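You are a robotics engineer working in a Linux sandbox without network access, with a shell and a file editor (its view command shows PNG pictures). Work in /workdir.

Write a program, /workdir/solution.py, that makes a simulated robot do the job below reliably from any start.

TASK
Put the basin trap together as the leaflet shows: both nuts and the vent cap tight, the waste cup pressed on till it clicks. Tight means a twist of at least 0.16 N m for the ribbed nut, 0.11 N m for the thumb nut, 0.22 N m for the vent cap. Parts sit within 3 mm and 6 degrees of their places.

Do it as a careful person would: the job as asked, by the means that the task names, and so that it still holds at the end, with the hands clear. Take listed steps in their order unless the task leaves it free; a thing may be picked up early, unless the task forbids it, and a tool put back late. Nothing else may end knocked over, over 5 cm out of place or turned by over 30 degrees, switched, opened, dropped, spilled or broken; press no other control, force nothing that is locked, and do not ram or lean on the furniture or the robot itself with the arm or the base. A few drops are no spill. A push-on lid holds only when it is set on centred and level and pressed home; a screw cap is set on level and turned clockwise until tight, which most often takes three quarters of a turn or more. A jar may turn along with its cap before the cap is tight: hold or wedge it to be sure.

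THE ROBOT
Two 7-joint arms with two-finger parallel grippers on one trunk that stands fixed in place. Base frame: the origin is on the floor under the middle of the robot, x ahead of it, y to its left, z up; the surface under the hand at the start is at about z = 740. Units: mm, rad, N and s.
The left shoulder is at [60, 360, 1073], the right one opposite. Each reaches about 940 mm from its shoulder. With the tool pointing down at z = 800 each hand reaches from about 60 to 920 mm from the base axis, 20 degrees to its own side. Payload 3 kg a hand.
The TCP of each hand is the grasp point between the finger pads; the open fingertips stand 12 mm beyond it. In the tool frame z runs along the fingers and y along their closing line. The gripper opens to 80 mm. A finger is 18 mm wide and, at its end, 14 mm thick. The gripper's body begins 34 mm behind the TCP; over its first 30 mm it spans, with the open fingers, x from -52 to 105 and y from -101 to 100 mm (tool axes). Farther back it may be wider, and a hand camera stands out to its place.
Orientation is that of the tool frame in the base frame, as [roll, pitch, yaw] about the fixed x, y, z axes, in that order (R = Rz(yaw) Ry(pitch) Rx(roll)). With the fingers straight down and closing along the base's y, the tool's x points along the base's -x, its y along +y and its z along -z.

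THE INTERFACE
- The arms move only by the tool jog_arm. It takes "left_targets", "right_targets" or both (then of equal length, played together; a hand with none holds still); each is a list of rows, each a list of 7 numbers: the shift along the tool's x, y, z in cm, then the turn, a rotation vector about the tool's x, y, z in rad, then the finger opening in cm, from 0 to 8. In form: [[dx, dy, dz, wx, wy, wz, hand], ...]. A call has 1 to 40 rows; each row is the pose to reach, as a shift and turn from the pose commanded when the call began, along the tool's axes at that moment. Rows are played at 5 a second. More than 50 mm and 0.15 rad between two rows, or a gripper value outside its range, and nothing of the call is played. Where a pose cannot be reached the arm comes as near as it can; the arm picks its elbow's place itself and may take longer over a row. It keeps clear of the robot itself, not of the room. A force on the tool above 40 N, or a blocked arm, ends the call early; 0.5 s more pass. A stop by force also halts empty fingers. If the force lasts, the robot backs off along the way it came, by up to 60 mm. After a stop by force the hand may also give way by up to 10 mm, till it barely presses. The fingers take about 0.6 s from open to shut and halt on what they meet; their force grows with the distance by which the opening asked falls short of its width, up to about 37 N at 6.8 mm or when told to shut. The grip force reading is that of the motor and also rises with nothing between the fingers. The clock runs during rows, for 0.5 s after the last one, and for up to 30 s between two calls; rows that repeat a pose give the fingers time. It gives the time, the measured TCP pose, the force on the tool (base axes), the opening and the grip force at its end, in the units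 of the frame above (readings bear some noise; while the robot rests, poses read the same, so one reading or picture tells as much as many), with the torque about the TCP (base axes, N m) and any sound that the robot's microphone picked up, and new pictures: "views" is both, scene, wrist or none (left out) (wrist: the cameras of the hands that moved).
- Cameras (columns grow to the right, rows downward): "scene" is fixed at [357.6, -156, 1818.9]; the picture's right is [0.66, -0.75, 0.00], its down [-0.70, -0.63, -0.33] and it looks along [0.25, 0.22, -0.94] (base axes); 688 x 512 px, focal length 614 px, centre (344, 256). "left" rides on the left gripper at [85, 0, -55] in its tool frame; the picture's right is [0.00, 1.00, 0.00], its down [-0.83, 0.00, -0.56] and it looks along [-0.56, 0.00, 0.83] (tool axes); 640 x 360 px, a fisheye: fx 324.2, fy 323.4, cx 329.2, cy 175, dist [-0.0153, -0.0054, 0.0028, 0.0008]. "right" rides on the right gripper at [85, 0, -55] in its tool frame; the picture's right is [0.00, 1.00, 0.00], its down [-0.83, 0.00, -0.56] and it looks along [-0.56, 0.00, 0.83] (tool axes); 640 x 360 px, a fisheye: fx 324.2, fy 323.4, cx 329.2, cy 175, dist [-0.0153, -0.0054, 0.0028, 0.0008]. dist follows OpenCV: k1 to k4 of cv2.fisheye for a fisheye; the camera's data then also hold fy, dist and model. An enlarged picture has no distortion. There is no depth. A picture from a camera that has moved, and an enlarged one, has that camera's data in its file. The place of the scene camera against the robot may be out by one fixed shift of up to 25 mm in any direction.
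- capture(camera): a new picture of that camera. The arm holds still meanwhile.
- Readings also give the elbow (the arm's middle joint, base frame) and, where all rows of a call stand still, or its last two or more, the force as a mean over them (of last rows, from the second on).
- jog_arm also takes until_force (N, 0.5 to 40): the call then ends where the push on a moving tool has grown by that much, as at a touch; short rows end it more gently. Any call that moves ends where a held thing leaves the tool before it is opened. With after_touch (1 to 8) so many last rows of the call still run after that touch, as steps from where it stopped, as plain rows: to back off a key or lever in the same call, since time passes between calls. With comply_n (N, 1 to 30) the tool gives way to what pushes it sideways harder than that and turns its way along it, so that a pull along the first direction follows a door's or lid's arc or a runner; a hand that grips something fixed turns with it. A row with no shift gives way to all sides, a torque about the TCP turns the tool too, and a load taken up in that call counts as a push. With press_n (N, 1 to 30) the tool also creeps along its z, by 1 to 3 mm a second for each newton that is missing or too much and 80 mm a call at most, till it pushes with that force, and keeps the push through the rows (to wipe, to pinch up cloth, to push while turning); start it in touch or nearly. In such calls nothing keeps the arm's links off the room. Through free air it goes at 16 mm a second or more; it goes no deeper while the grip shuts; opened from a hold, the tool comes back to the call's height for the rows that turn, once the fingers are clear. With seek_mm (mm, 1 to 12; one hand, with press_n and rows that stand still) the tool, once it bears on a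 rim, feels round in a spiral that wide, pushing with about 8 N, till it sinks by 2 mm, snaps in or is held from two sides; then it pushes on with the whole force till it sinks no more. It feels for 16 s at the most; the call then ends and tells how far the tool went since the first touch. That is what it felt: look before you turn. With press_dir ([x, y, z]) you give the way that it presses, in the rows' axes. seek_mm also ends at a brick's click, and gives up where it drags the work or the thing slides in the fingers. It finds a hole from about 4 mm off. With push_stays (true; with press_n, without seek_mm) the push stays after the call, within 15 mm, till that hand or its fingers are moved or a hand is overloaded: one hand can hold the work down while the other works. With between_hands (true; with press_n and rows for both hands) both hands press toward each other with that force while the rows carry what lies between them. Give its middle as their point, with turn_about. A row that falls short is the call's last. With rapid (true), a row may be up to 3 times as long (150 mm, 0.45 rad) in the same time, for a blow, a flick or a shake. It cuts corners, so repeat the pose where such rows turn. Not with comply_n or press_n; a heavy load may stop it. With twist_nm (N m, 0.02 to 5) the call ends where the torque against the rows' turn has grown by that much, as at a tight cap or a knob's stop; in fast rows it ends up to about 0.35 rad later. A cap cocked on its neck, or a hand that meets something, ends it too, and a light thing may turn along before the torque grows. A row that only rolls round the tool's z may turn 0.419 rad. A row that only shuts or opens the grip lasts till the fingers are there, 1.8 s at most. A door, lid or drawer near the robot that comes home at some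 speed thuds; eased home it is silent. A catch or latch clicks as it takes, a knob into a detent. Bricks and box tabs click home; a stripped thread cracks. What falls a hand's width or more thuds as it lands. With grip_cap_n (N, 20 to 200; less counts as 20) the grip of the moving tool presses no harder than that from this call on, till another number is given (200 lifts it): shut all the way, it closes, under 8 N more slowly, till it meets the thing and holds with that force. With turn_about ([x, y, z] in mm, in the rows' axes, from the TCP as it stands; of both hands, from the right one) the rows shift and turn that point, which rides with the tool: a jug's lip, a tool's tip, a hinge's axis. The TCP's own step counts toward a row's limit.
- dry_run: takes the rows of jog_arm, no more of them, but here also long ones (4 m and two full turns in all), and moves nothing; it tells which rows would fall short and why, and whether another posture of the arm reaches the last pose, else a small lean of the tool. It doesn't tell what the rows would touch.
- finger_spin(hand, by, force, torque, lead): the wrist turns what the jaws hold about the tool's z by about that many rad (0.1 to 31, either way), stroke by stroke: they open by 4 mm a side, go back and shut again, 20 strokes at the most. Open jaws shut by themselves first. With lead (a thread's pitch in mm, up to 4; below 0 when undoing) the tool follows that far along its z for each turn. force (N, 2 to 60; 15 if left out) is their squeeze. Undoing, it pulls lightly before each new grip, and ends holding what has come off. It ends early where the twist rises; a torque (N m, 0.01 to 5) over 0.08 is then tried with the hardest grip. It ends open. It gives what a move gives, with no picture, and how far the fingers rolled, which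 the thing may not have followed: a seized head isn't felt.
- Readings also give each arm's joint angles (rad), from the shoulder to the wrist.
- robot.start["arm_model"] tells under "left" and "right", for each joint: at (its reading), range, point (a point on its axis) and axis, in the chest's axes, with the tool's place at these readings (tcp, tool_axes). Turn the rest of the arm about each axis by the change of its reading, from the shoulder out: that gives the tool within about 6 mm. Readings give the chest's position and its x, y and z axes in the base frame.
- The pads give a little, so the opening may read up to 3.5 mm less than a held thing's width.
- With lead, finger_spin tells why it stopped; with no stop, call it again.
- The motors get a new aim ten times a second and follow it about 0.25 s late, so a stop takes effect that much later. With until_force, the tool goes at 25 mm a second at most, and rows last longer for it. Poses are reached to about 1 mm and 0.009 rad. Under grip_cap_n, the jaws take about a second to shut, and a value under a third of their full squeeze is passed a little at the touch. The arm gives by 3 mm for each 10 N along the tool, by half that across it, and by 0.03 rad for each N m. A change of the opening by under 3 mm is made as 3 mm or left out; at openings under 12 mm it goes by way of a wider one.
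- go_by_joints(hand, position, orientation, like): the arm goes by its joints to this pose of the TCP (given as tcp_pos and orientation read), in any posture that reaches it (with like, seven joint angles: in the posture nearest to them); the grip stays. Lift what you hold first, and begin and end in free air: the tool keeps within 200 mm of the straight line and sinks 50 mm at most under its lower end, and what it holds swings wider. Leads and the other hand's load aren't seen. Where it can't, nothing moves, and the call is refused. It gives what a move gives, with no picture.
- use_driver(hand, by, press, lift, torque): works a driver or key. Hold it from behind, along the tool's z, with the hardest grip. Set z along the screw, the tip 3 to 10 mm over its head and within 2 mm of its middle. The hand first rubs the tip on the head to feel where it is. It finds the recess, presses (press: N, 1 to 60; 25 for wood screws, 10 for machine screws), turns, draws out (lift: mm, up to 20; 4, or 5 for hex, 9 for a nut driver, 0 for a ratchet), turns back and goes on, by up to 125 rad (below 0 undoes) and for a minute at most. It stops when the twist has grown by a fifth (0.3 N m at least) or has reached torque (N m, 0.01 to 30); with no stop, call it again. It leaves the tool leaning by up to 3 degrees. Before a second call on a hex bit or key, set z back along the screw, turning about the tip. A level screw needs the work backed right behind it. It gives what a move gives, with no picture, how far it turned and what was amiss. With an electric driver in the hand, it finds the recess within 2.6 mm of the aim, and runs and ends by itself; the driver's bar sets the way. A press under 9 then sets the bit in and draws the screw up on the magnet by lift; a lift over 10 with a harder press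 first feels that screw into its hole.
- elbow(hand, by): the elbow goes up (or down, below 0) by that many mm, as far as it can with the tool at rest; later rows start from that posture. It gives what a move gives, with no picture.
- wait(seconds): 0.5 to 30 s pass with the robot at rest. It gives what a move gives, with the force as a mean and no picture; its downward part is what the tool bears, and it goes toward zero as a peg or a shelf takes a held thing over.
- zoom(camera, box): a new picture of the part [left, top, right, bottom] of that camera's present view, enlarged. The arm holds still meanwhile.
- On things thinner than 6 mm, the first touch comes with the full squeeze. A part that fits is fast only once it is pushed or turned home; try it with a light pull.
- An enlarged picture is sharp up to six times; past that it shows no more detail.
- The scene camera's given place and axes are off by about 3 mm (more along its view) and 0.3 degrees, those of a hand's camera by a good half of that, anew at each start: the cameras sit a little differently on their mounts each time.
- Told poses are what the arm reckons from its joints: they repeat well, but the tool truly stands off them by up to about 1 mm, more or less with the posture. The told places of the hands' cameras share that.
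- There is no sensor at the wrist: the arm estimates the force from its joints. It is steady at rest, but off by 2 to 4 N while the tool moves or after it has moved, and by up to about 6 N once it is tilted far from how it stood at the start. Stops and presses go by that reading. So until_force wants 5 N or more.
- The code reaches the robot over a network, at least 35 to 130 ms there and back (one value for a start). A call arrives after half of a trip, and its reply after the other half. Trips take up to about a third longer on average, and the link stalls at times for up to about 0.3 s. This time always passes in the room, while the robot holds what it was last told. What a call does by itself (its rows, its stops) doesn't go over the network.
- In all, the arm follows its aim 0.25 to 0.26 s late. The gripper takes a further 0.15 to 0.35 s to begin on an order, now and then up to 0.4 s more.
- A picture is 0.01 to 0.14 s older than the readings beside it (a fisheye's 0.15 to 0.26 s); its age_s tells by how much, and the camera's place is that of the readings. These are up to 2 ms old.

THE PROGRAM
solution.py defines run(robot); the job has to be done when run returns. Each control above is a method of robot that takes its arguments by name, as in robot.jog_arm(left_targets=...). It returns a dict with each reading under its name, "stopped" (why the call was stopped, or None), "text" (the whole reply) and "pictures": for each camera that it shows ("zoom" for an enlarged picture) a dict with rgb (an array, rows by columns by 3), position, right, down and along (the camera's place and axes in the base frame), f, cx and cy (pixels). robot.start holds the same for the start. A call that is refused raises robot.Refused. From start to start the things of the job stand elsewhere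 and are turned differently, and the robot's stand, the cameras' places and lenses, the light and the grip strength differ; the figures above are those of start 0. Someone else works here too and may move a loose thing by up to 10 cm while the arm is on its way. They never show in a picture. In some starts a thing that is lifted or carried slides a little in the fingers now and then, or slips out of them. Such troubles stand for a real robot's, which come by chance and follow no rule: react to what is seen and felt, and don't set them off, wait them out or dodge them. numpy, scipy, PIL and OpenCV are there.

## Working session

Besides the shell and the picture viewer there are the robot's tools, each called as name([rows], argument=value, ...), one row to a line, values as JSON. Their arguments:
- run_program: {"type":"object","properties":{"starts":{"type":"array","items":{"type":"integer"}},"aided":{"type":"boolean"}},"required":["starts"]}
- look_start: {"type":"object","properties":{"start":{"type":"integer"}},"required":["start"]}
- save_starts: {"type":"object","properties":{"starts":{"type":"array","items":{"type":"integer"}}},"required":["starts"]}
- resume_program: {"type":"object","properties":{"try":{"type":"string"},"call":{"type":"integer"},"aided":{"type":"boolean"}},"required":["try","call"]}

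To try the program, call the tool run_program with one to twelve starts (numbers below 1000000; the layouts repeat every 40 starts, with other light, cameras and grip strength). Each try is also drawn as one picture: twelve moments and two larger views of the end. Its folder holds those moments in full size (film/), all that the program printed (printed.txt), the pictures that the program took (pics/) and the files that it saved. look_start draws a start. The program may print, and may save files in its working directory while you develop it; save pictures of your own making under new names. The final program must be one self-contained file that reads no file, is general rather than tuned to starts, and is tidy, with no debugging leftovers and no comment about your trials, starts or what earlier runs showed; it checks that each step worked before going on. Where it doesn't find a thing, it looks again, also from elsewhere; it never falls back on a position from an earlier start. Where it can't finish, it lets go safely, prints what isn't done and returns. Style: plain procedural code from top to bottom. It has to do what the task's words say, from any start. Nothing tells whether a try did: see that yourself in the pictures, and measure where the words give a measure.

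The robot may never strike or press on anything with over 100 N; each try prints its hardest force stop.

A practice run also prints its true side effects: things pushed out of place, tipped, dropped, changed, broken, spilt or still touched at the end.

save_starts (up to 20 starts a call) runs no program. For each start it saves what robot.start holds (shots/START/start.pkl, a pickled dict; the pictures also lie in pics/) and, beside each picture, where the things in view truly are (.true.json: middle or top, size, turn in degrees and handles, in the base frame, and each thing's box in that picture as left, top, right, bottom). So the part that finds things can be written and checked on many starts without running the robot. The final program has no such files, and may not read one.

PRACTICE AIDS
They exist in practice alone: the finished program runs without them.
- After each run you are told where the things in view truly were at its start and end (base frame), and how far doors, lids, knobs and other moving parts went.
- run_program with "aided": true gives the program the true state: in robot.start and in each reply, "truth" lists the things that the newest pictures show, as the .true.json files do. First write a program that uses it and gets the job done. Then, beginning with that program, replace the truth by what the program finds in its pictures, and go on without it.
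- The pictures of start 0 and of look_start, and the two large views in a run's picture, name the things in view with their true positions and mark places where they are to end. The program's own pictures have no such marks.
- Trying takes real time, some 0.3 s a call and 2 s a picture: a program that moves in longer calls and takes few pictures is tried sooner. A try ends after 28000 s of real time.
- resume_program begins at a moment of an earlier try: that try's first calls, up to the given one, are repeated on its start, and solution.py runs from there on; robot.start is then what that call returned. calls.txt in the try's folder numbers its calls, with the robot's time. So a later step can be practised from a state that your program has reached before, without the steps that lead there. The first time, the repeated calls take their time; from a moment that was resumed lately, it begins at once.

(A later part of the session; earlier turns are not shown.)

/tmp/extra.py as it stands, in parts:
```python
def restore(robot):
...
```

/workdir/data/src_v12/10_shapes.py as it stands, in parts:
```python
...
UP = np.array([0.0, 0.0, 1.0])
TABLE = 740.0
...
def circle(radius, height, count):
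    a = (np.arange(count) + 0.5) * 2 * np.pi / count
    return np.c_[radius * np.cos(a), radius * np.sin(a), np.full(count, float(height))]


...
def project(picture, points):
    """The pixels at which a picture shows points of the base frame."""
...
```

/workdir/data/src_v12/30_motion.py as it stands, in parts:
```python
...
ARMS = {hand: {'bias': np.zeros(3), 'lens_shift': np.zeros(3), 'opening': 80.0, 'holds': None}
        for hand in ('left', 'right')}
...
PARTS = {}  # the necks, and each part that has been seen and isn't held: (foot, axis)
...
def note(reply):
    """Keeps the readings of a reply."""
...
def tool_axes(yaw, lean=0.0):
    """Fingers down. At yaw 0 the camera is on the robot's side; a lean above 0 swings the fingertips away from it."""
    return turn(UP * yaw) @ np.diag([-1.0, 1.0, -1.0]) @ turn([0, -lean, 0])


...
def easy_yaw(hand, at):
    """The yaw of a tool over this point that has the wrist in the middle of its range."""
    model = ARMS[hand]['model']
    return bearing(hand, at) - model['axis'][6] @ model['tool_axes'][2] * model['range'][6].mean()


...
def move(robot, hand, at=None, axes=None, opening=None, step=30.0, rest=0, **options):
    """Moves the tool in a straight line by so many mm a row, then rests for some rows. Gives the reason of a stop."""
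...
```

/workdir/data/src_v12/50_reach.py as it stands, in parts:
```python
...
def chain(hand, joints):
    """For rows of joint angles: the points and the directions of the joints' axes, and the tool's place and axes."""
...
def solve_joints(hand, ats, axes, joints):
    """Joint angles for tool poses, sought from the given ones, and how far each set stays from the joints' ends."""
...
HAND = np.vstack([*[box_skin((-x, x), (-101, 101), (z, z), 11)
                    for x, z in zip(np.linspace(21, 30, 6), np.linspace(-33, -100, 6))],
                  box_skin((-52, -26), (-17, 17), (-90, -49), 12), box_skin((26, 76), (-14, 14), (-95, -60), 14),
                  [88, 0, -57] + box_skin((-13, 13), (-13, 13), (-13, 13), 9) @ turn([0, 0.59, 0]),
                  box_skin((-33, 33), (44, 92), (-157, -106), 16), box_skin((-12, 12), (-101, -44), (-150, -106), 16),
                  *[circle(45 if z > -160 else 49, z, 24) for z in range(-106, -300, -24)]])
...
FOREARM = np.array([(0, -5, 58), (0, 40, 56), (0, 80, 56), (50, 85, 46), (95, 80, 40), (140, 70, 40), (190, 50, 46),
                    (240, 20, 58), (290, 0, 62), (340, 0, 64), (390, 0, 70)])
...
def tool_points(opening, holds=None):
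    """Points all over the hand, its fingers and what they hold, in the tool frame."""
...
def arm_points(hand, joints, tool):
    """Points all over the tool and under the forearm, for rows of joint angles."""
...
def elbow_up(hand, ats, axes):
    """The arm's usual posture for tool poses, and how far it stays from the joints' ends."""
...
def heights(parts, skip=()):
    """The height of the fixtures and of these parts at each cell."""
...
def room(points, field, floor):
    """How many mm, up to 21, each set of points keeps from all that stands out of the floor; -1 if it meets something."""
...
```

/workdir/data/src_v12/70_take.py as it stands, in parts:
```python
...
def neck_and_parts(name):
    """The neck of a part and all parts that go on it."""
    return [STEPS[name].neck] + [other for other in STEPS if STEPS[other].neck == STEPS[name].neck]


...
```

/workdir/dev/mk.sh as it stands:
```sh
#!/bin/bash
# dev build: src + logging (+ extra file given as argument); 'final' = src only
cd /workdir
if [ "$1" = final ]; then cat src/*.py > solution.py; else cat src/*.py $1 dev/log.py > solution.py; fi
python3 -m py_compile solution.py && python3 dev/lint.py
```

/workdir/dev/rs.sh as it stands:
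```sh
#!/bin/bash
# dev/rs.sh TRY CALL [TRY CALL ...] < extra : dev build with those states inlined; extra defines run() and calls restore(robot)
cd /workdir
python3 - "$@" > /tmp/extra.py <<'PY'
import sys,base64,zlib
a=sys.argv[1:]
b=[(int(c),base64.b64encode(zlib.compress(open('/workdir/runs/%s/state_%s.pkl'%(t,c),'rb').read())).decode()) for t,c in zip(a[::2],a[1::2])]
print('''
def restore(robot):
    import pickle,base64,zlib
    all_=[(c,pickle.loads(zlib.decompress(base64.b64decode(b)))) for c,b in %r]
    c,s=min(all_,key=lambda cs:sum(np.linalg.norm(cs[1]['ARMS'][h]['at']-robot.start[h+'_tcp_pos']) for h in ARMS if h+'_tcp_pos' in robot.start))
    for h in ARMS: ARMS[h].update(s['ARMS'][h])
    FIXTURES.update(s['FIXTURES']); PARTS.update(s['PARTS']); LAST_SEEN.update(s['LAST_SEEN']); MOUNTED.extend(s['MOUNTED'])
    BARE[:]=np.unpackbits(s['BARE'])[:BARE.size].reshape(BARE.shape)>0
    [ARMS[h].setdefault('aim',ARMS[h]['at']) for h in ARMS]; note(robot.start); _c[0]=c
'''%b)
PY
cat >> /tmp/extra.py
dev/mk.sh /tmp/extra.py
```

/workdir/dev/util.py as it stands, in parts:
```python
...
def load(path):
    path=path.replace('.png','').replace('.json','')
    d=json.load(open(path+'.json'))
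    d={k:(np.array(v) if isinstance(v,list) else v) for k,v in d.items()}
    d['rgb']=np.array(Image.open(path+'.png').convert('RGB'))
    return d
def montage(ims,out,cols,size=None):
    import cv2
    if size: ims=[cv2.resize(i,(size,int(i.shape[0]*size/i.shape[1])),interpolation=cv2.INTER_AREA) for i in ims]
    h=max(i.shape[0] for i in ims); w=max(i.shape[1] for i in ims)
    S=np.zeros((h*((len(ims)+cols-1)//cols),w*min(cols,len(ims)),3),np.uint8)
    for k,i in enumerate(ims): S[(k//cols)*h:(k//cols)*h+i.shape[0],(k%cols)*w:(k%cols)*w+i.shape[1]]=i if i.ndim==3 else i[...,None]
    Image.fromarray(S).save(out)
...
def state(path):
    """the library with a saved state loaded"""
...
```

```bash
cd /workdir; cat dev/log.py | head -70; cat dev/t_hold.py | head -30
```

```text
# ---- development only
import pickle as _pk, time as _tm, sys as _sys, traceback as _tb
np.set_printoptions(suppress=True,linewidth=250,precision=2)
_N={'inlet pipe':'pipe','blue washer':'washer','red ring':'ring','valve seat':'seat','valve float':'float','black gasket':'gasket','strainer':'strainer','drain cover':'cover','ribbed nut':'nut','vent cap':'cap','waste cup':'cup','thumb nut':'thumb'}
_calls=open('calls.pkl','wb'); _said=set(); _T={}; _c=[0,0,0.0]; _f=open('log.txt','w')
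def _log(*a): print('[%d t%.0f]'%(_c[0],_c[2]),*a,file=_f); _f.flush()
def _who():
    fr=_sys._getframe(2); n=[]
    while fr and len(n)<2:
        x=fr.f_code.co_name
        if x not in('follow','move','pass_over','close_up','measure','call','<lambda>','fit_part','wrapped','<listcomp>','<genexpr>'): n.append(x)
        fr=fr.f_back
    return '<'.join(n)
class _Spy:
    def __init__(s,r): s.r=r; s.start=r.start; s.Refused=r.Refused
    def __getattr__(s,name):
        fn=getattr(s.r,name)
        def call(**k):
            try: r=fn(**k)
            except s.r.Refused as e: _log(name,'REFUSED',e); raise
            _c[0]+=1; _c[2]=r.get('time_s',_c[2])
            for t in r.get('truth',[]) or []:
                if t['name'] in _N:
                    n=_N[t['name']]; old=_T.get(n); _T[n]=(_c[0],t)
                    if old and n in MOUNTED and n in THREADS and t['yaw']!=old[1]['yaw']: _log('YAW',n,old[1]['yaw'],'->',t['yaw'])
            if name in('zoom','capture'): return r
            _pk.dump((_c[0],name,_who(),k,{a:b for a,b in r.items() if a not in('pictures','truth','text')}),_calls); _calls.flush()
            h=k.get('hand') or ('left' if 'left_targets' in k else 'right')
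            extra=[l[:160] for l in r['text'].split('\n') if not l.startswith(('left_','right_','chest','time_s','stops so far','left joints','right joints','truth'))]
            extra=['TOUCH' if 'changed by as much' in e else e for e in extra if not e.startswith('stops so far') and not('leant' in e and e in _said)]; _said.update(extra)
            opts={a:b for a,b in k.items() if a in('until_force','by','lead','torque','press_n')}
            if extra or opts or name!='jog_arm' or 'travel' not in _who():
                _log(_who(),name if name!='jog_arm' else '',h[0],np.array(r[h+'_tcp_pos']),'w',r[h+'_width'],'F',np.array(r[h+'_ft_force']),opts or '',extra or '')
            return r
        return call
def overlay(pic,name,foot,axis,above=-12,stack=(),text=''):
    im=pic['rgb'].copy(); Fm=swing(UP,axis)
    if 'hidden' in pic: im[pic['hidden']>0]=im[pic['hidden']>0]//2+np.uint8([60,0,0])
    P,T,W=visible_edges(name,(pic['position']-foot)@Fm,above,stack)
    for (u,v),w in zip(project(pic,foot+P@Fm.T),W):
        if abs(u)<5000 and abs(v)<5000: cv2.circle(im,(int(round(u)),int(round(v))),2,(255,0,255) if w==1 else (0,255,255),-1)
    cv2.putText(im,text,(5,30),0,1,(255,255,0),2)
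    return im
_fit=fit_part
def fit_part(picture,name,foot,axis=UP,sideways=6.0,depth=4.0,tilt=0.0,above=-12,stack=()):
    out=_fit(picture,name,foot,axis,sideways,depth,tilt,above,stack); f,a,q,sup=out; _c[1]+=1; who=_who().split('<')[0]
    k=dict(depth=depth,tilt=tilt,above=above,stack=stack)
    cv2.imwrite('fit_%03d_%s.jpg'%(_c[1],name),overlay(picture,name,f,a,above,stack,'%d %s %s %.2f'%(_c[1],name,who,q))[...,::-1],[1,80])
    p={x:y for x,y in picture.items() if x!='edges'}; p['rgb']=cv2.imencode('.jpg',p['rgb'],[1,97,cv2.IMWRITE_JPEG_SAMPLING_FACTOR,cv2.IMWRITE_JPEG_SAMPLING_FACTOR_444])[1]; p['hidden']=cv2.imencode('.png',p['hidden'])[1]
    h=min(ARMS,key=lambda h:np.linalg.norm(ARMS[h]['at']-picture['position'])); R=ARMS[h]['axes']
    tr=_T.get(name); tr=tr[1] if tr and tr[0]==_c[0] else None
    _pk.dump(dict(pic=p,name=name,foot=foot,axis=axis,sideways=sideways,k=k,out=tuple(out),who=who,tint=ARMS[h].get('table tint'),true=tr),open('fit_%03d_%s.pkl'%(_c[1],name),'wb'))
    col=''
    if name in STEPS and 'table tint' in ARMS[h] and 'inlet' in PARTS: col='col %.2f'%colour_share(picture,ARMS[h]['table tint'],name,out)
    _log('  FIT',_c[1],who,name,f,'d(tool)',np.round((f-foot)@R,1),'tilt',np.round(np.degrees(a@R)[:2],1),'up %.0f'%np.degrees(tilt_of(a)),'share %.2f sup %.0f'%(q,sup),col,' true %s tilt %s'%(tr['centre'],tr['tilt']) if tr else '')
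    return out
_as_view=as_view; _v=[0]
def as_view(picture,at,axes,width):
    _v[0]+=1; p=dict(picture,rgb=cv2.imencode('.png',picture['rgb'])[1]); _pk.dump((p,at,axes,width),open('view_%03d.pkl'%_v[0],'wb'))
    cv2.imwrite('view_%03d.jpg'%_v[0],picture['rgb'][...,::-1]); return _as_view(picture,at,axes,width)
def _state(): return _pk.dumps(dict(ARMS=ARMS,FIXTURES=FIXTURES,PARTS=PARTS,LAST_SEEN=LAST_SEEN,MOUNTED=MOUNTED,BARE=np.packbits(BARE)))
def _wrap(name,after=None):
    fn=globals()[name]
    def wrapped(*a,**k):
        tag=' '.join(x for x in a if isinstance(x,str))
        if name not in('clear_away','find_parts','make_handy'): _log('==',name,tag)
        if name in('mount','screw_thumb_nut','bring'): open('state_%d.pkl'%_c[0],'wb').write(_state())
        try: r=fn(*a,**k)
import sys; sys.path.insert(0,'dev')
from t_grip import *
setup(11)
print(ARMS['right']['model']['range'].T)
def scene(x,y):
    FIXTURES['trap']=np.array([x,y,740.]),0.; FIXTURES['board']=np.array([600,700,740.]),0.; FIXTURES['leaflet']=np.array([x+330,y+50,740.]),0.
    PARTS.clear(); PARTS['inlet'], PARTS['vent'] = ((rim, UP) for rim in placed('trap', [(0, 45, 125), (0, -45, 145)]))
    for cur in steps_before('cover'): PARTS[cur]=home_of(cur),UP
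    for h in ARMS: ARMS[h]['joints']=elbow_up(h,*[q[None] for q in resting_pose(h)])[0][0]
def probe(hand,other,leans,yaws,n=40):
    cup = PARTS['cup'][0] + UP * 17.5
    ly=np.repeat([(l,y) for l in leans for y in yaws],n,0)
    frames = np.array([tool_axes(np.radians(y), l) for l,y in ly])
    low, high = ARMS[hand]['model']['range'].T
    joints = np.random.default_rng(0).uniform(low + 0.3, high - 0.3, (len(frames), 7))
    over = cup[None] + UP * 55, tool_axes(easy_yaw(other, cup))[None]
    working = arm_points(other, elbow_up(other, *over)[0], np.zeros((0, 3)))[0, ::20] + UP * 30
    field=heights(PARTS, neck_and_parts('cup')); cols=[]
    for back, up in ((2, 0), (70, 0), (70, 90), (70, 180), (70, 250)):
        ats = cup - back * frames[..., 2] + UP * up
        joints, leeway = solve_joints(hand, ats, frames, joints)
        kept = room(arm_points(hand, joints, tool_points(60)), field, TABLE)
        if not cols:
            links = chain(hand, joints)[0]; j0=joints.copy()
            links = links[:, 3:4] + np.linspace(0, 1, 5)[:, None] * (links[:, 4:5] - links[:, 3:4])
            cols+=[np.linalg.norm(links[:, :, None] - working, axis=3).min((1, 2)) / 150 - 0.8, links[:, 0, 1] * np.sign(ARMS[hand]['shoulder'][1]) / 300 - 0.4]
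        cols+=[leeway,0.1 + kept / 20 - (kept < 3)]
    cols=np.array(cols).T; m=cols.min(1)
    seen=set()
    for k in np.argsort(-m):
```

```bash
cd /workdir; cat > dev/t_two.py <<'E'
import sys,glob,pickle; sys.path.insert(0,'dev')
import util,numpy as np
def calls(run):
    f=open('runs/%s/calls.pkl'%run,'rb'); out=[]
    while True:
        try: out.append(pickle.load(f))
        except Exception: return out
if __name__=='__main__':
  for run in sys.argv[1:]:
    L=util.state(run+'/state_*.pkl'); C=calls(run); prev=None
    for c,name,who,k,r in C:
        if prev and prev.startswith('hold_cup') and not who.startswith('hold_cup'):
            h='left' if 'left_targets' in pk else 'right'; j=np.array(pr[h+'_joint angles']); P,D,at,ax=L['chain'](h,j[None])
            print(run,c,h,'yaw %.0f lean %.2f'%(np.degrees(np.arctan2(ax[0,1,2],ax[0,0,2])),np.arccos(-ax[0,2,2])),j,'elbow',P[0,3].round(),'wrist-tcp',(P[0,5]-at[0]).round(),'j5 axis',D[0,4],'j6 axis',D[0,5])
        prev,pk,pr=who,k,r
E
python3 dev/t_two.py 085_start73 $(cd runs; ls -d 0[3-8]*_start* | awk -F'start' '$2%40==18' | while read d; do [ -f $d/calls.pkl ] && echo $d; done) 085_start7[0246789] 077_start740 077_start745
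```

```text
085_start73 304 right yaw 0 lean 1.30 [ 0.04  1.31  1.15  1.51 -2.63  1.35  1.92] elbow [ 370. -271. 1123.] wrist-tcp [-191.  -84.   84.] j5 axis [ 0.12  0.92 -0.38] j6 axis [-0.25 -0.34 -0.91]
085_start73 325 right yaw -30 lean 1.30 [ 0.45  1.41  1.07  0.97 -2.36  1.74  1.94] elbow [ 315. -156. 1086.] wrist-tcp [-206.   24.   87.] j5 axis [ 0.24  0.92 -0.3 ] j6 axis [-0.4  -0.18 -0.9 ]
085_start73 336 right yaw -24 lean 1.30 [ 0.37  1.34  1.05  1.13 -2.37  1.67  1.97] elbow [ 330. -179. 1105.] wrist-tcp [-207.    3.   87.] j5 axis [ 0.2   0.92 -0.34] j6 axis [-0.38 -0.25 -0.89]
085_start73 366 right yaw -0 lean 1.29 [ 0.04  1.31  1.16  1.51 -2.62  1.35  1.9 ] elbow [ 370. -270. 1122.] wrist-tcp [-191.  -83.   85.] j5 axis [ 0.12  0.92 -0.37] j6 axis [-0.26 -0.33 -0.91]
085_start73 387 right yaw -30 lean 1.30 [ 0.44  1.43  1.11  0.98 -2.41  1.75  1.93] elbow [ 316. -158. 1082.] wrist-tcp [-207.   24.   85.] j5 axis [ 0.23  0.93 -0.28] j6 axis [-0.39 -0.18 -0.9 ]
085_start73 398 right yaw -24 lean 1.30 [ 0.37  1.32  1.02  1.15 -2.34  1.65  1.98] elbow [ 330. -180. 1109.] wrist-tcp [-207.    2.   89.] j5 axis [ 0.2   0.91 -0.36] j6 axis [-0.38 -0.26 -0.89]
032_start58 339 right yaw -24 lean 1.30 [ 0.44  1.37  0.79  0.79 -2.19  1.35  1.88] elbow [ 325. -169. 1080.] wrist-tcp [-210.    2.   81.] j5 axis [ 0.5   0.79 -0.35] j6 axis [-0.36 -0.18 -0.92]
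032_start58 365 right yaw -24 lean 1.30 [ 0.45  1.36  0.77  0.79 -2.18  1.34  1.89] elbow [ 325. -169. 1081.] wrist-tcp [-210.    2.   81.] j5 axis [ 0.5   0.79 -0.35] j6 axis [-0.36 -0.18 -0.92]
032_start58 376 right yaw -24 lean 1.30 [ 0.45  1.36  0.77  0.79 -2.17  1.34  1.89] elbow [ 325. -169. 1081.] wrist-tcp [-210.    2.   82.] j5 axis [ 0.5   0.79 -0.35] j6 axis [-0.36 -0.18 -0.92]
042_start138 319 right yaw -24 lean 1.29 [ 0.43  1.35  0.78  0.82 -2.18  1.34  1.89] elbow [ 328. -173. 1086.] wrist-tcp [-209.   -0.   83.] j5 axis [ 0.49  0.79 -0.36] j6 axis [-0.36 -0.18 -0.91]
042_start98 333 right yaw -24 lean 1.30 [ 0.45  1.37  0.79  0.78 -2.19  1.34  1.87] elbow [ 325. -169. 1080.] wrist-tcp [-210.    1.   81.] j5 axis [ 0.51  0.79 -0.34] j6 axis [-0.36 -0.17 -0.92]
050_start298 364 right yaw 6 lean 1.30 [-0.    1.32  1.07  1.27 -2.66  0.96  1.85] elbow [ 377. -289. 1111.] wrist-tcp [-183. -104.   80.] j5 axis [ 0.4   0.84 -0.38] j6 axis [-0.23 -0.31 -0.92]
050_start298 383 right yaw -6 lean 1.30 [ 0.14  1.28  0.96  1.18 -2.47  1.15  1.91] elbow [ 364. -248. 1117.] wrist-tcp [-199.  -62.   84.] j5 axis [ 0.4   0.82 -0.4 ] j6 axis [-0.29 -0.3  -0.91]
050_start298 402 right yaw -18 lean 1.30 [ 0.23  1.41  1.07  1.02 -2.5   1.37  1.85] elbow [ 353. -216. 1086.] wrist-tcp [-210.  -22.   79.] j5 axis [ 0.4   0.86 -0.31] j6 axis [-0.33 -0.19 -0.93]
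058_start578 325 right yaw -24 lean 1.30 [ 0.44  1.36  0.78  0.8  -2.18  1.35  1.89] elbow [ 326. -170. 1082.] wrist-tcp [-210.    3.   82.] j5 axis [ 0.5   0.79 -0.35] j6 axis [-0.36 -0.18 -0.92]Traceback (most recent call last):
  File "/workdir/dev/t_two.py", line 10, in <module>
    L=util.state(run+'/state_*.pkl'); C=calls(run); prev=None
                                        ~~~~~^^^^^
  File "/workdir/dev/t_two.py", line 4, in calls
    f=open('runs/%s/calls.pkl'%run,'rb'); out=[]
FileNotFoundError: [Errno 2] No such file or directory: 'runs/085_start7[0246789]/calls.pkl'
```

```bash
cd /workdir; python3 dev/t_two.py 085_start70 085_start72 085_start74 085_start76 085_start77 077_start740 077_start745 | cut -c1-190; grep -h "stopped in row\|TROUBLE in screw_thumb" runs/050_start298/log.txt runs/032_start58/log.txt | cut -c1-220; grep -l "other arm" runs/*/log.txt; grep -h "go_by_joints\|spin<screw_tight" runs/058_start578/log.txt | tail -8 | cut -c1-200; for r in runs/0[5-8]*; do [ -f $r/log.txt ] && grep -H "stopped in row.*passed its limit" $r/log.txt | sed 's/runs.//; s/.log.txt//; s/ w .*passed its limit//; s/(the readings are from after the stop)//' | cut -c1-170; done | grep -v "^05[357]"
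```

```text
085_start70 310 left yaw -84 lean 1.50 [-0.27  0.79  0.53  1.78  1.5   1.08 -2.52] elbow [ 336.  391. 1245.] wrist-tcp [-73. 195.  86.] j5 axis [-0.56  0.36  0.75] j6 axis [-0.81 -0.05 -0.58
085_start72 283 left yaw -90 lean 1.51 [-0.26  0.72  0.5   1.9   1.46  1.18 -2.54] elbow [ 323.  390. 1264.] wrist-tcp [-49. 202.  86.] j5 axis [-0.52  0.33  0.79] j6 axis [-0.83  0.04 -0.56
085_start74 338 left yaw -114 lean 1.50 [-0.09  0.69  0.41  1.91  1.23  1.41 -2.51] elbow [ 321.  352. 1269.] wrist-tcp [ 35. 205.  86.] j5 axis [-0.49  0.33  0.81] j6 axis [-0.72  0.37 -0.5
085_start76 294 left yaw -114 lean 1.49 [-0.05  0.82  0.72  1.87  1.28  1.05 -2.5 ] elbow [ 336.  320. 1242.] wrist-tcp [ 33. 205.  86.] j5 axis [-0.3   0.62  0.73] j6 axis [-0.71  0.37 -0.6
085_start77 301 left yaw -102 lean 1.50 [-0.06  1.09  0.43  1.21  1.18  1.34 -2.2 ] elbow [ 377.  345. 1151.] wrist-tcp [-27. 213.  67.] j5 axis [-0.73  0.34  0.59] j6 axis [-0.57  0.18 -0.8
077_start740 298 left yaw -90 lean 1.50 [-0.07  0.96  0.43  1.44  1.4   1.15 -2.34] elbow [ 364.  349. 1193.] wrist-tcp [-63. 202.  76.] j5 axis [-0.66  0.36  0.66] j6 axis [-0.69  0.05 -0.7
077_start745 298 left yaw -108 lean 1.50 [-0.32  0.99  0.53  1.45  0.98  1.46 -2.28] elbow [ 361.  417. 1187.] wrist-tcp [ -1. 213.  72.] j5 axis [-0.7   0.29  0.65] j6 axis [-0.6   0.25 -0.
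[374 t979] !! TROUBLE in screw_thumb_nut the thumb nut is not where it should be
[393 t1043] !! TROUBLE in screw_thumb_nut the thumb nut is not where it should be
[356 t1161] !! TROUBLE in screw_thumb_nut the thumb nut is not where it should be
[371 t1210] !! TROUBLE in screw_thumb_nut the left hand did not get through: out of reach
[399 t1362] travel<set_on  l [675.4 -13.6 880.7] w 0.0 F [-1.9 -2.   0.9]  ['stopped in row 4 (left hand): the held thing left the tool; the commanded pose is now the measured one']
runs/032_start58/log.txt
runs/053_start407/log.txt
runs/085_start73/log.txt
[321 t902] go_by_joints<hold_cup go_by_joints r [ 729.3  140.8 1186. ] w 58.3 F [-1.6  1.8 -1.1]  
[329 t982] spin<screw_tight finger_spin l [789.2 115.  975.5] w 37.6 F [-0.8 -0.4 -1.2] {'by': 20, 'torque': 0.2, 'lead': 1} ['fingers rolled: 8.762', 'strokes: 8']
[330 t1044] spin<screw_tight finger_spin l [789.6 114.7 976. ] w 37.8 F [ 0.7 -0.6 -1.2] {'by': 20, 'torque': 0.2, 'lead': 1} ['fingers rolled: 5.079', 'strokes: 7']
[331 t1110] spin<screw_tight finger_spin l [788.7 115.7 976.3] w 37.2 F [ 0.6  0.1 -2.1] {'by': 20, 'torque': 0.2, 'lead': 1} ['fingers rolled: 6.964', 'strokes: 7']
[332 t1177] spin<screw_tight finger_spin l [788.8 116.  976. ] w 38.1 F [ 0.4 -0.7  0.1] {'by': 20, 'torque': 0.2, 'lead': 1} ['fingers rolled: 6.877', 'strokes: 7']
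[333 t1242] spin<screw_tight finger_spin l [789.2 115.3 975.3] w 38.1 F [-0.2 -1.7 -2. ] {'by': 20, 'torque': 0.2, 'lead': 1} ['fingers rolled: 6.894', 'strokes: 7']
[334 t1290] spin<screw_tight finger_spin l [788.7 115.8 975.8] w 37.4 F [ 0.5 -0.8 -1.1] {'by': 20, 'torque': 0.2, 'lead': 1} ['fingers rolled: 3.543', 'strokes: 5', 'stopped: the twist at the wrist r
[343 t1311] go_by_joints<leave_cup go_by_joints r [ 350.1 -430.  1182.9] w 62.0 F [-0.5  2.2  0.5]  
056_start484:[346 t764] take<fetch  r [ 521.5 -151.9  752.4] at 40 N ; the commanded pose is now the measured one']
073_start739:[255 t709] put_down<clear_away  l [497.9 -91.8 753.8] at 40 N ; the commanded pose is now the measured one']
085_start73:[344 t1192] unwind<spin  l [696.9 187.5 981. ] at 44 N  (hand on the other arm); the commanded pose']
```

```bash
cd /workdir; cp runs/085_start73/state_297.pkl runs/085_start73/state_305.pkl; dev/rs.sh 085_start73 305 <<'E'
def run(robot):
    restore(robot)
    r=robot.wait(seconds=0.5); note(r)
    sc=robot.capture(camera='scene')['pictures']['scene']
    u,v=project(sc,np.array([600,165,1000.]))
    robot.zoom(camera='scene',box=[int(u-150),int(v-150),int(u+150),int(v+150)])
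    robot.capture(camera='left'); robot.capture(camera='right')
    arm=ARMS['left']; print(arm['axes'],arm['joints'])
    for dz in (0,2.1):
      for roll in np.arange(-3,3.1,0.5):
        t=robot.dry_run(left_targets=[[0,0,-5,0,0,0,3.8],[0,0,-5,0,0,roll/2,3.8],[0,0,-5,0,0,float(roll),3.8],[0,0,dz,0,0,float(roll),3.8]])['text']
        print(dz,roll,t[:160].replace('\n',' '))
E
```

```text
unused: []
longest line 5572
```

resume_program(try="085_start73", call=305)

```text
start 73: the program crashed; ended at 830 s after 6 calls; force stops 0; side effects: trap waste is still touched; picture: runs/086_start73/film.png
truly, at the start (base frame, mm): inlet pipe middle [609.0, 272.0, 782.0], turned -108.0 degrees; blue washer middle [753.0, 306.0, 761.0], turned -91.0 degrees; red ring middle [758.0, 546.0, 759.0], turned -91.0 degrees; valve seat middle [597.0, 38.0, 752.0], turned 0.0 degrees; valve float middle [663.0, -50.0, 756.0], turned -165.0 degrees; black gasket middle [755.0, 384.0, 760.0], turned -91.0 degrees; strainer middle [756.0, 469.0, 762.0], turned -91.0 degrees; drain cover middle [727.0, -303.0, 751.0], turned 46.0 degrees; ribbed nut middle [561.0, 465.0, 753.0], turned 45.0 degrees; vent cap middle [534.0, -79.0, 761.0], turned 63.0 degrees; waste cup middle [554.0, 179.0, 774.0], turned 117.0 degrees; thumb nut middle [590.0, 89.0, 746.0], turned -155.0 degrees; ribbed board middle [755.0, 424.0, 748.0], turned -91.0 degrees
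truly, at the end (base frame, mm): inlet pipe middle [690.0, 164.0, 878.0], turned -115.0 degrees; red ring middle [690.0, 75.0, 870.0], turned -131.0 degrees; black gasket middle [689.0, 163.0, 943.0], turned -113.0 degrees; strainer middle [689.0, 163.0, 952.0], turned -117.0 degrees; drain cover middle [662.0, -130.0, 751.0], turned 62.0 degrees; ribbed nut middle [690.0, 165.0, 864.0], turned 14.0 degrees; vent cap middle [690.0, 75.0, 893.0], turned 55.0 degrees; waste cup middle [689.0, 164.0, 934.0], turned 121.0 degrees; thumb nut middle [689.0, 163.0, 969.0], turned 159.0 degrees; leaflet middle [978.0, 139.0, 873.0], turned -91.0 degrees; ribbed board middle [755.0, 424.0, 748.0], turned -91.0 degrees
[[-0.47  0.88  0.  ]
 [ 0.88  0.47  0.  ]
 [ 0.    0.   -1.  ]] [ 0.11  0.42  0.21  1.71 -0.1   1.02 -0.72]
Traceback (most recent call last):
  File "solution.py", line 2098, in run
    try: _run(_Spy(robot))
         ~~~~^^^^^^^^^^^^^
  File "solution.py", line 2015, in run
    t=robot.dry_run(left_targets=[[0,0,-5,0,0,0,3.8],[0,0,-5,0,0,roll/2,3.8],[0,0,-5,0,0,float(roll),3.8],[0,0,dz,0,0,float(roll),3.8]])['text']
      ~~~~~~~~~~~~~^^^^^^^^^^^^^^^^^^^^^^^^^^^^^^^^^^^^^^^^^^^^^^^^^^^^^^^^^^^^^^^^^^^^^^^^^^^^^^^^^^^^^^^^^^^^^^^^^^^^^^^^^^^^^^^^^^^^^
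  File "solution.py", line 2051, in call
    _log(_who(),name if name!='jog_arm' else '',h[0],np.array(r[h+'_tcp_pos']),'w',r[h+'_width'],'F',np.array(r[h+'_ft_force']),opts or '',extra or '')
                                                              ~^^^^^^^^^^^^^^
KeyError: 'left_tcp_pos'
```

```bash
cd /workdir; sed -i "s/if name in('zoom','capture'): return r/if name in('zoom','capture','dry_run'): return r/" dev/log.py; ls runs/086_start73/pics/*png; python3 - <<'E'
import sys,glob; sys.path.insert(0,'dev')
import util
fs=sorted(glob.glob('runs/086_start73/pics/*.png'))
util.montage([util.load(f)['rgb'] for f in fs if '000_' not in f][-3:],'/tmp/m.png',2,640)
E
```

```text
runs/086_start73/pics/352_scene.png
runs/086_start73/pics/353_zoom.png
runs/086_start73/pics/354_left.png
runs/086_start73/pics/355_right.png
```

View /tmp/m.png

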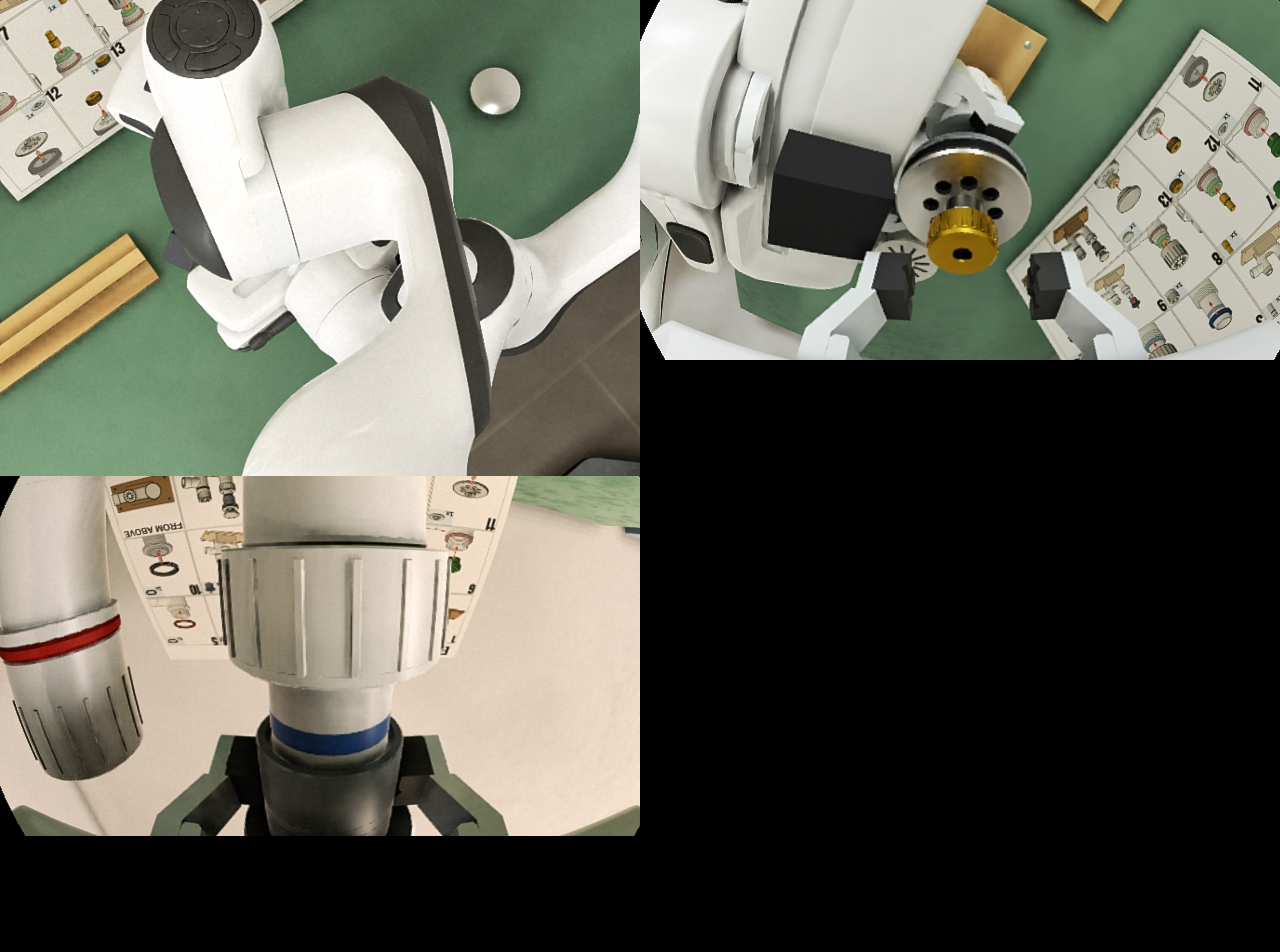

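```bash
cd /workdir; grep -h "spin<screw_tight finger_spin.*0.2, 'lead': 1" runs/085_start70/log.txt runs/085_start77/log.txt | cut -c1-200; cat > /tmp/a.py <<'E'
import sys,glob; sys.path.insert(0,'dev')
import util,numpy as np
for st,hand,other in (('085_start73/state_297.pkl','right','left'),('058_start578/state_318.pkl','right','left'),('085_start77/state_294.pkl','left','right'),('085_start70/state_303.pkl','left','right')):
    run=st.split('/')[0]
    import pickle
    fs=[f for f in glob.glob('runs/'+run+'/state_*.pkl') if 'strainer' in pickle.load(open(f,'rb'))['MOUNTED']]
    L=util.state(fs[0][5:]); globals().update(L)
    cup = PARTS['cup'][0] + UP * 17.5
    ly=np.repeat([(l,y) for l in (1.65,1.5,1.4,1.3,1.2) for y in np.arange(-120,40,6)],60,0)
    frames = np.array([tool_axes(np.radians(y), l) for l,y in ly])
    low, high = ARMS[hand]['model']['range'].T
    joints = np.random.default_rng(0).uniform(low + 0.3, high - 0.3, (len(frames), 7))
    over = cup[None] + UP * 55, tool_axes(easy_yaw(other, cup))[None]
    working = arm_points(other, elbow_up(other, *over)[0], np.zeros((0, 3)))[0, ::20] + UP * 30
    field=heights(PARTS, neck_and_parts('cup')); cols=[]
    for back, up in ((2, 0), (70, 0), (70, 90), (70, 180), (70, 250)):
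        ats = cup - back * frames[..., 2] + UP * up
        joints, leeway = solve_joints(hand, ats, frames, joints)
        kept = room(arm_points(hand, joints, tool_points(60)), field, TABLE)
        if not cols:
            P,D,_,_ = chain(hand, joints); j0=joints.copy(); links=P
            sign = np.sign(ARMS[hand]['shoulder'][1])
            mid = P[:, 4:5] + sign * FOREARM[:, :2] @ (D[:, 4:6] * [[1], [-1]])-cup
            gap=(np.hypot(np.maximum(np.hypot(mid[...,0],mid[...,1])-105,0),np.maximum(85-mid[...,2],0))-FOREARM[:,2]).min(1)
            links = links[:, 3:4] + np.linspace(0, 1, 5)[:, None] * (links[:, 4:5] - links[:, 3:4])
            cols+=[np.linalg.norm(links[:, :, None] - working, axis=3).min((1, 2)) / 150 - 0.8, links[:, 0, 1] * np.sign(ARMS[hand]['shoulder'][1]) / 300 - 0.4]
        cols+=[leeway,0.1 + kept / 20 - (kept < 3)]
    cols=np.array(cols).T; m=cols.min(1); ok=np.flatnonzero(m>0.1)
    print(st,len(ok),'gaps',np.percentile(gap[ok],[0,25,50,75,100]))
    seen=set()
    for k in ok[np.argsort(-gap[ok])]:
        key=tuple(ly[k])+(np.sign(j0[k,4]),)
        if key not in seen and len(seen)<(22 if hand=='right' else 4): seen.add(key); print('  ',ly[k],'gap %.0f merit %.2f'%(gap[k],m[k]),j0[k],mid[k,2].round())
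E
python3 /tmp/a.py
```

```text
[314 t946] spin<screw_tight finger_spin r [689.3  64.1 973.2] w 38.1 F [ 0.9  0.1 -0.6] {'by': 20, 'torque': 0.2, 'lead': 1} ['fingers rolled: 18.326', 'strokes: 7']
[315 t1008] spin<screw_tight finger_spin r [688.9  63.7 969.9] w 37.9 F [ 0.2  0.3 -1.2] {'by': 20, 'torque': 0.2, 'lead': 1} ['fingers rolled: 15.708', 'strokes: 6']
[316 t1044] spin<screw_tight finger_spin r [689.5  64.1 969.3] w 37.6 F [ 0.4  0.2 -1. ] {'by': 20, 'torque': 0.2, 'lead': 1} ['fingers rolled: 3.927', 'strokes: 4', 'stopped: the twist at the wrist r
[305 t892] spin<screw_tight finger_spin r [739.1  14.8 973.5] w 38.2 F [-1.5  0.4 -0.9] {'by': 20, 'torque': 0.2, 'lead': 1} ['fingers rolled: 18.326', 'strokes: 7']
[306 t955] spin<screw_tight finger_spin r [739.7  15.1 970.5] w 38.2 F [-1.6 -0.2  1.5] {'by': 20, 'torque': 0.2, 'lead': 1} ['fingers rolled: 15.708', 'strokes: 6']
[307 t991] spin<screw_tight finger_spin r [739.   15.2 969.8] w 37.9 F [-0.5 -1.3  1.4] {'by': 20, 'torque': 0.2, 'lead': 1} ['fingers rolled: 3.91', 'strokes: 4', 'stopped: the twist at the wrist ros
085_start73/state_297.pkl 5 gaps [36.25 43.09 53.05 53.61 55.37]
   [  1.4 -30. ] gap 55 merit 0.13 [-2.72 -1.54 -1.89  0.97 -2.68  1.83  1.88] [-240.   14.  -13.]
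   [  1.4 -24. ] gap 54 merit 0.12 [ 0.33  1.46  1.17  1.14 -2.61  1.76  1.92] [-240.  -14.   -8.]
   [  1.2 -12. ] gap 43 merit 0.13 [ 0.09  1.57  1.42  1.39 -2.73  1.62  1.75] [-234.  -53.   17.]
   [  1.2 -30. ] gap 36 merit 0.13 [ 0.43  1.39  1.1   0.98 -2.29  1.7   1.92] [-238.   10.   34.]
058_start578/state_318.pkl 12 gaps [38.59 39.54 43.41 55.55 63.99]
   [  1.5 -24. ] gap 64 merit 0.10 [ 0.4   1.48  0.97  0.8  -2.59  1.48  1.91] [-238.  -14.  -31.]
   [  1.4 -24. ] gap 58 merit 0.12 [ 0.32  1.56  1.23  0.84 -2.74  1.5   1.81] [-240.   -8.  -21.]
   [  1.3 -24. ] gap 49 merit 0.19 [ 0.34  1.47  1.1   0.84 -2.49  1.44  1.82] [-240.   -8.    2.]
   [1.3 0. ] gap 47 merit 0.11 [ 0.06  1.31  1.03  1.23 -2.58  1.06  1.88] [-215. -108.    8.]
   [1.2 0. ] gap 40 merit 0.14 [ 0.1   1.25  0.95  1.2  -2.39  0.99  1.83] [-215. -106.   25.]
   [  1.2 -24. ] gap 40 merit 0.15 [ 0.42  1.34  0.81  0.8  -2.1   1.32  1.84] [-239.  -10.   25.]
   [  1.2 -18. ] gap 40 merit 0.15 [ 0.29  1.32  0.93  0.98 -2.24  1.28  1.84] [-237.  -35.   26.]
   [ 1.2 -6. ] gap 39 merit 0.14 [ 0.15  1.26  0.94  1.16 -2.33  1.09  1.84] [-224.  -83.   26.]
085_start77/state_294.pkl 764 gaps [ -9.22  12.5   29.08  42.47 104.13]
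   [  1.4 -60. ] gap 104 merit 0.10 [-0.46  1.6   1.16  1.27 -2.31 -0.33  0.77] [-110.  198.  -82.]
   [  1.3 -60. ] gap 92 merit 0.21 [ 2.57 -1.52 -1.98  1.72 -1.01 -0.17 -0.54] [-204.  125.   23.]
   [  1.2 -54. ] gap 91 merit 0.14 [-0.38  1.18  0.87  1.75 -0.82 -0.37 -0.31] [-210.  115.   20.]
   [  1.3 -54. ] gap 88 merit 0.13 [-0.47  1.34  1.02  1.78 -0.7  -0.39 -0.62] [-216.  100.   32.]
085_start70/state_303.pkl 983 gaps [-33.22   9.36  26.6   41.28 106.54]
   [  1.3 -60. ] gap 107 merit 0.11 [ 2.34 -1.62 -1.94  1.8  -1.84 -0.07  0.13] [-172.  163.  -38.]
   [  1.3 -54. ] gap 84 merit 0.11 [ 2.35 -1.61 -1.86  1.71 -2.62 -0.01  0.97] [-115.  204.  -56.]
   [  1.2 -54. ] gap 80 merit 0.12 [-0.59  1.12  0.95  2.06 -0.65 -0.44 -0.57] [-214.   99.   47.]
   [  1.4 -54. ] gap 78 merit 0.12 [ 2.41 -1.49 -1.99  2.07 -0.61 -0.45 -0.98] [-214.   95.   53.]
```

```bash
cd /workdir; dev/rs.sh 085_start73 305 <<'E'
def run(robot):
    restore(robot)
    r=robot.wait(seconds=0.5); note(r)
    arm=ARMS['left']
    for roll in np.arange(-3,3.1,0.5):
        t=robot.dry_run(left_targets=[[0,0,-5,0,0,0,3.8],[0,0,-5,0,0,roll/2,3.8],[0,0,-5,0,0,float(roll),3.8],[0,0,2.1,0,0,float(roll),3.8]])['text']
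        print(roll,t[:150].replace('\n',' '))
    at=arm['at'].copy(); ax=arm['axes']
    for k in range(1,6):
        s=move(robot,'left',at-UP*3*k,ax,rest=3); print(s,arm['at'],arm['force'],ARMS['right']['force'],ARMS['right']['at'])
        if s or np.linalg.norm(arm['force'])>15: break
E
```

```text
unused: []
longest line 5572
```

resume_program(try="085_start73", call=305)

```text
start 73: the program ran to its end; ended at 835 s after 17 calls; force stops 0; side effects: trap waste is still touched; picture: runs/087_start73/film.png
truly, at the start (base frame, mm): inlet pipe middle [609.0, 272.0, 782.0], turned -108.0 degrees; blue washer middle [753.0, 306.0, 761.0], turned -91.0 degrees; red ring middle [758.0, 546.0, 759.0], turned -91.0 degrees; valve seat middle [597.0, 38.0, 752.0], turned 0.0 degrees; valve float middle [663.0, -50.0, 756.0], turned -165.0 degrees; black gasket middle [755.0, 384.0, 760.0], turned -91.0 degrees; strainer middle [756.0, 469.0, 762.0], turned -91.0 degrees; drain cover middle [727.0, -303.0, 751.0], turned 46.0 degrees; ribbed nut middle [561.0, 465.0, 753.0], turned 45.0 degrees; vent cap middle [534.0, -79.0, 761.0], turned 63.0 degrees; waste cup middle [554.0, 179.0, 774.0], turned 117.0 degrees; thumb nut middle [590.0, 89.0, 746.0], turned -155.0 degrees; ribbed board middle [755.0, 424.0, 748.0], turned -91.0 degrees
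truly, at the end (base frame, mm): inlet pipe middle [690.0, 164.0, 878.0], turned -115.0 degrees; red ring middle [690.0, 75.0, 870.0], turned -131.0 degrees; black gasket middle [690.0, 163.0, 943.0], turned -113.0 degrees; strainer middle [690.0, 163.0, 952.0], turned -117.0 degrees; drain cover middle [662.0, -130.0, 751.0], turned 62.0 degrees; ribbed nut middle [690.0, 165.0, 864.0], turned 14.0 degrees; vent cap middle [690.0, 75.0, 893.0], turned 55.0 degrees; waste cup middle [690.0, 164.0, 934.0], turned 122.0 degrees; thumb nut middle [690.0, 163.0, 969.0], turned 159.0 degrees; leaflet middle [978.0, 139.0, 873.0], turned -91.0 degrees; ribbed board middle [755.0, 424.0, 748.0], turned -91.0 degrees
-3.0 every row is in reach
-2.5 every row is in reach
-2.0 every row is in reach
-1.5 every row is in reach
-1.0 every row is in reach
-0.5 every row is in reach
0.0 every row is in reach
0.5 every row is in reach
1.0 every row is in reach
1.5 every row is in reach
2.0 every row is in reach
2.5 every row is in reach
3.0 every row is in reach
None [690.5 164.9 992.3] [ 0.8 -0.9  6.1] [ 3.2  1.3 -0.2] [688.68 164.98 917.8 ]
None [690.9 165.2 992.1] [-2.4  0.2 11.5] [ 4.2  1.1 -0.1] [688.98 164.88 917.8 ]
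None [691.  164.9 991.5] [-4.2  2.2 23.1] [ 7.3  2.1 -2.4] [689.18 165.08 917.9 ]
```

```bash
cd /workdir; dev/rs.sh 085_start73 305 <<'E'
def run(robot):
    restore(robot)
    r=robot.wait(seconds=0.5); note(r)
    arm=ARMS['left']; o=ARMS['right']
    move(robot,'left',arm['at']+UP*140,opening=80)
    for k,(at,ax) in enumerate((([640,120,1190],tool_axes(0,-0.55)),([540,400,1100],tool_axes(-1.57,0.6)),([700,300,1120],tool_axes(-2.3,0.3)))):
        move(robot,'left',np.r_[at[:2],1190.],ax); move(robot,'left',np.array(at,float),ax,rest=4)
        p=robot.capture(camera='left')['pictures']['left']
        im=cv2.resize(p['rgb'],None,fx=2,fy=2)
        for u,v in project(p,o['at']+HAND@o['axes'].T)*2: cv2.circle(im,(int(u),int(v)),1,(255,0,0),-1)
        cv2.imwrite('o%d.png'%k,im[...,::-1]); print(arm['at'])
        move(robot,'left',np.r_[at[:2],1190.],ax)
    print(o['at'],o['axes'],o['joints'])
E
```

```text
unused: []
longest line 5572
```

resume_program(try="085_start73", call=305)

```text
start 73: the program ran to its end; ended at 849 s after 14 calls; force stops 0; side effects: trap waste is still touched; picture: runs/088_start73/film.png
truly, at the start (base frame, mm): inlet pipe middle [609.0, 272.0, 782.0], turned -108.0 degrees; blue washer middle [753.0, 306.0, 761.0], turned -91.0 degrees; red ring middle [758.0, 546.0, 759.0], turned -91.0 degrees; valve seat middle [597.0, 38.0, 752.0], turned 0.0 degrees; valve float middle [663.0, -50.0, 756.0], turned -165.0 degrees; black gasket middle [755.0, 384.0, 760.0], turned -91.0 degrees; strainer middle [756.0, 469.0, 762.0], turned -91.0 degrees; drain cover middle [727.0, -303.0, 751.0], turned 46.0 degrees; ribbed nut middle [561.0, 465.0, 753.0], turned 45.0 degrees; vent cap middle [534.0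, -79.0, 761.0], turned 63.0 degrees; waste cup middle [554.0, 179.0, 774.0], turned 117.0 degrees; thumb nut middle [590.0, 89.0, 746.0], turned -155.0 degrees; ribbed board middle [755.0, 424.0, 748.0], turned -91.0 degrees
truly, at the end (base frame, mm): inlet pipe middle [690.0, 164.0, 878.0], turned -115.0 degrees; red ring middle [690.0, 75.0, 870.0], turned -131.0 degrees; black gasket middle [689.0, 163.0, 943.0], turned -113.0 degrees; strainer middle [690.0, 163.0, 952.0], turned -117.0 degrees; drain cover middle [662.0, -130.0, 751.0], turned 62.0 degrees; ribbed nut middle [690.0, 165.0, 864.0], turned 14.0 degrees; vent cap middle [690.0, 75.0, 893.0], turned 55.0 degrees; waste cup middle [689.0, 164.0, 934.0], turned 121.0 degrees; thumb nut middle [689.0, 163.0, 969.0], turned 159.0 degrees; leaflet middle [978.0, 139.0, 873.0], turned -91.0 degrees; ribbed board middle [755.0, 424.0, 748.0], turned -91.0 degrees
[ 648.6  129.3 1177.8]
[ 539.4  399.8 1099.4]
[ 699.9  299.7 1120. ]
[688.78 165.18 917.8 ] [[-0.27 -0.    0.96]
 [-0.    1.    0.  ]
 [-0.96 -0.   -0.27]] [ 0.04  1.31  1.15  1.51 -2.62  1.34  1.92]
```

```bash
cd /workdir; python3 - <<'E'
import sys,glob; sys.path.insert(0,'dev')
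import util,cv2
util.montage([cv2.imread(f)[...,::-1] for f in sorted(glob.glob('runs/088_start73/o?.png'))],'/tmp/m.png',2,900)
E
```

```text
(no output)
```

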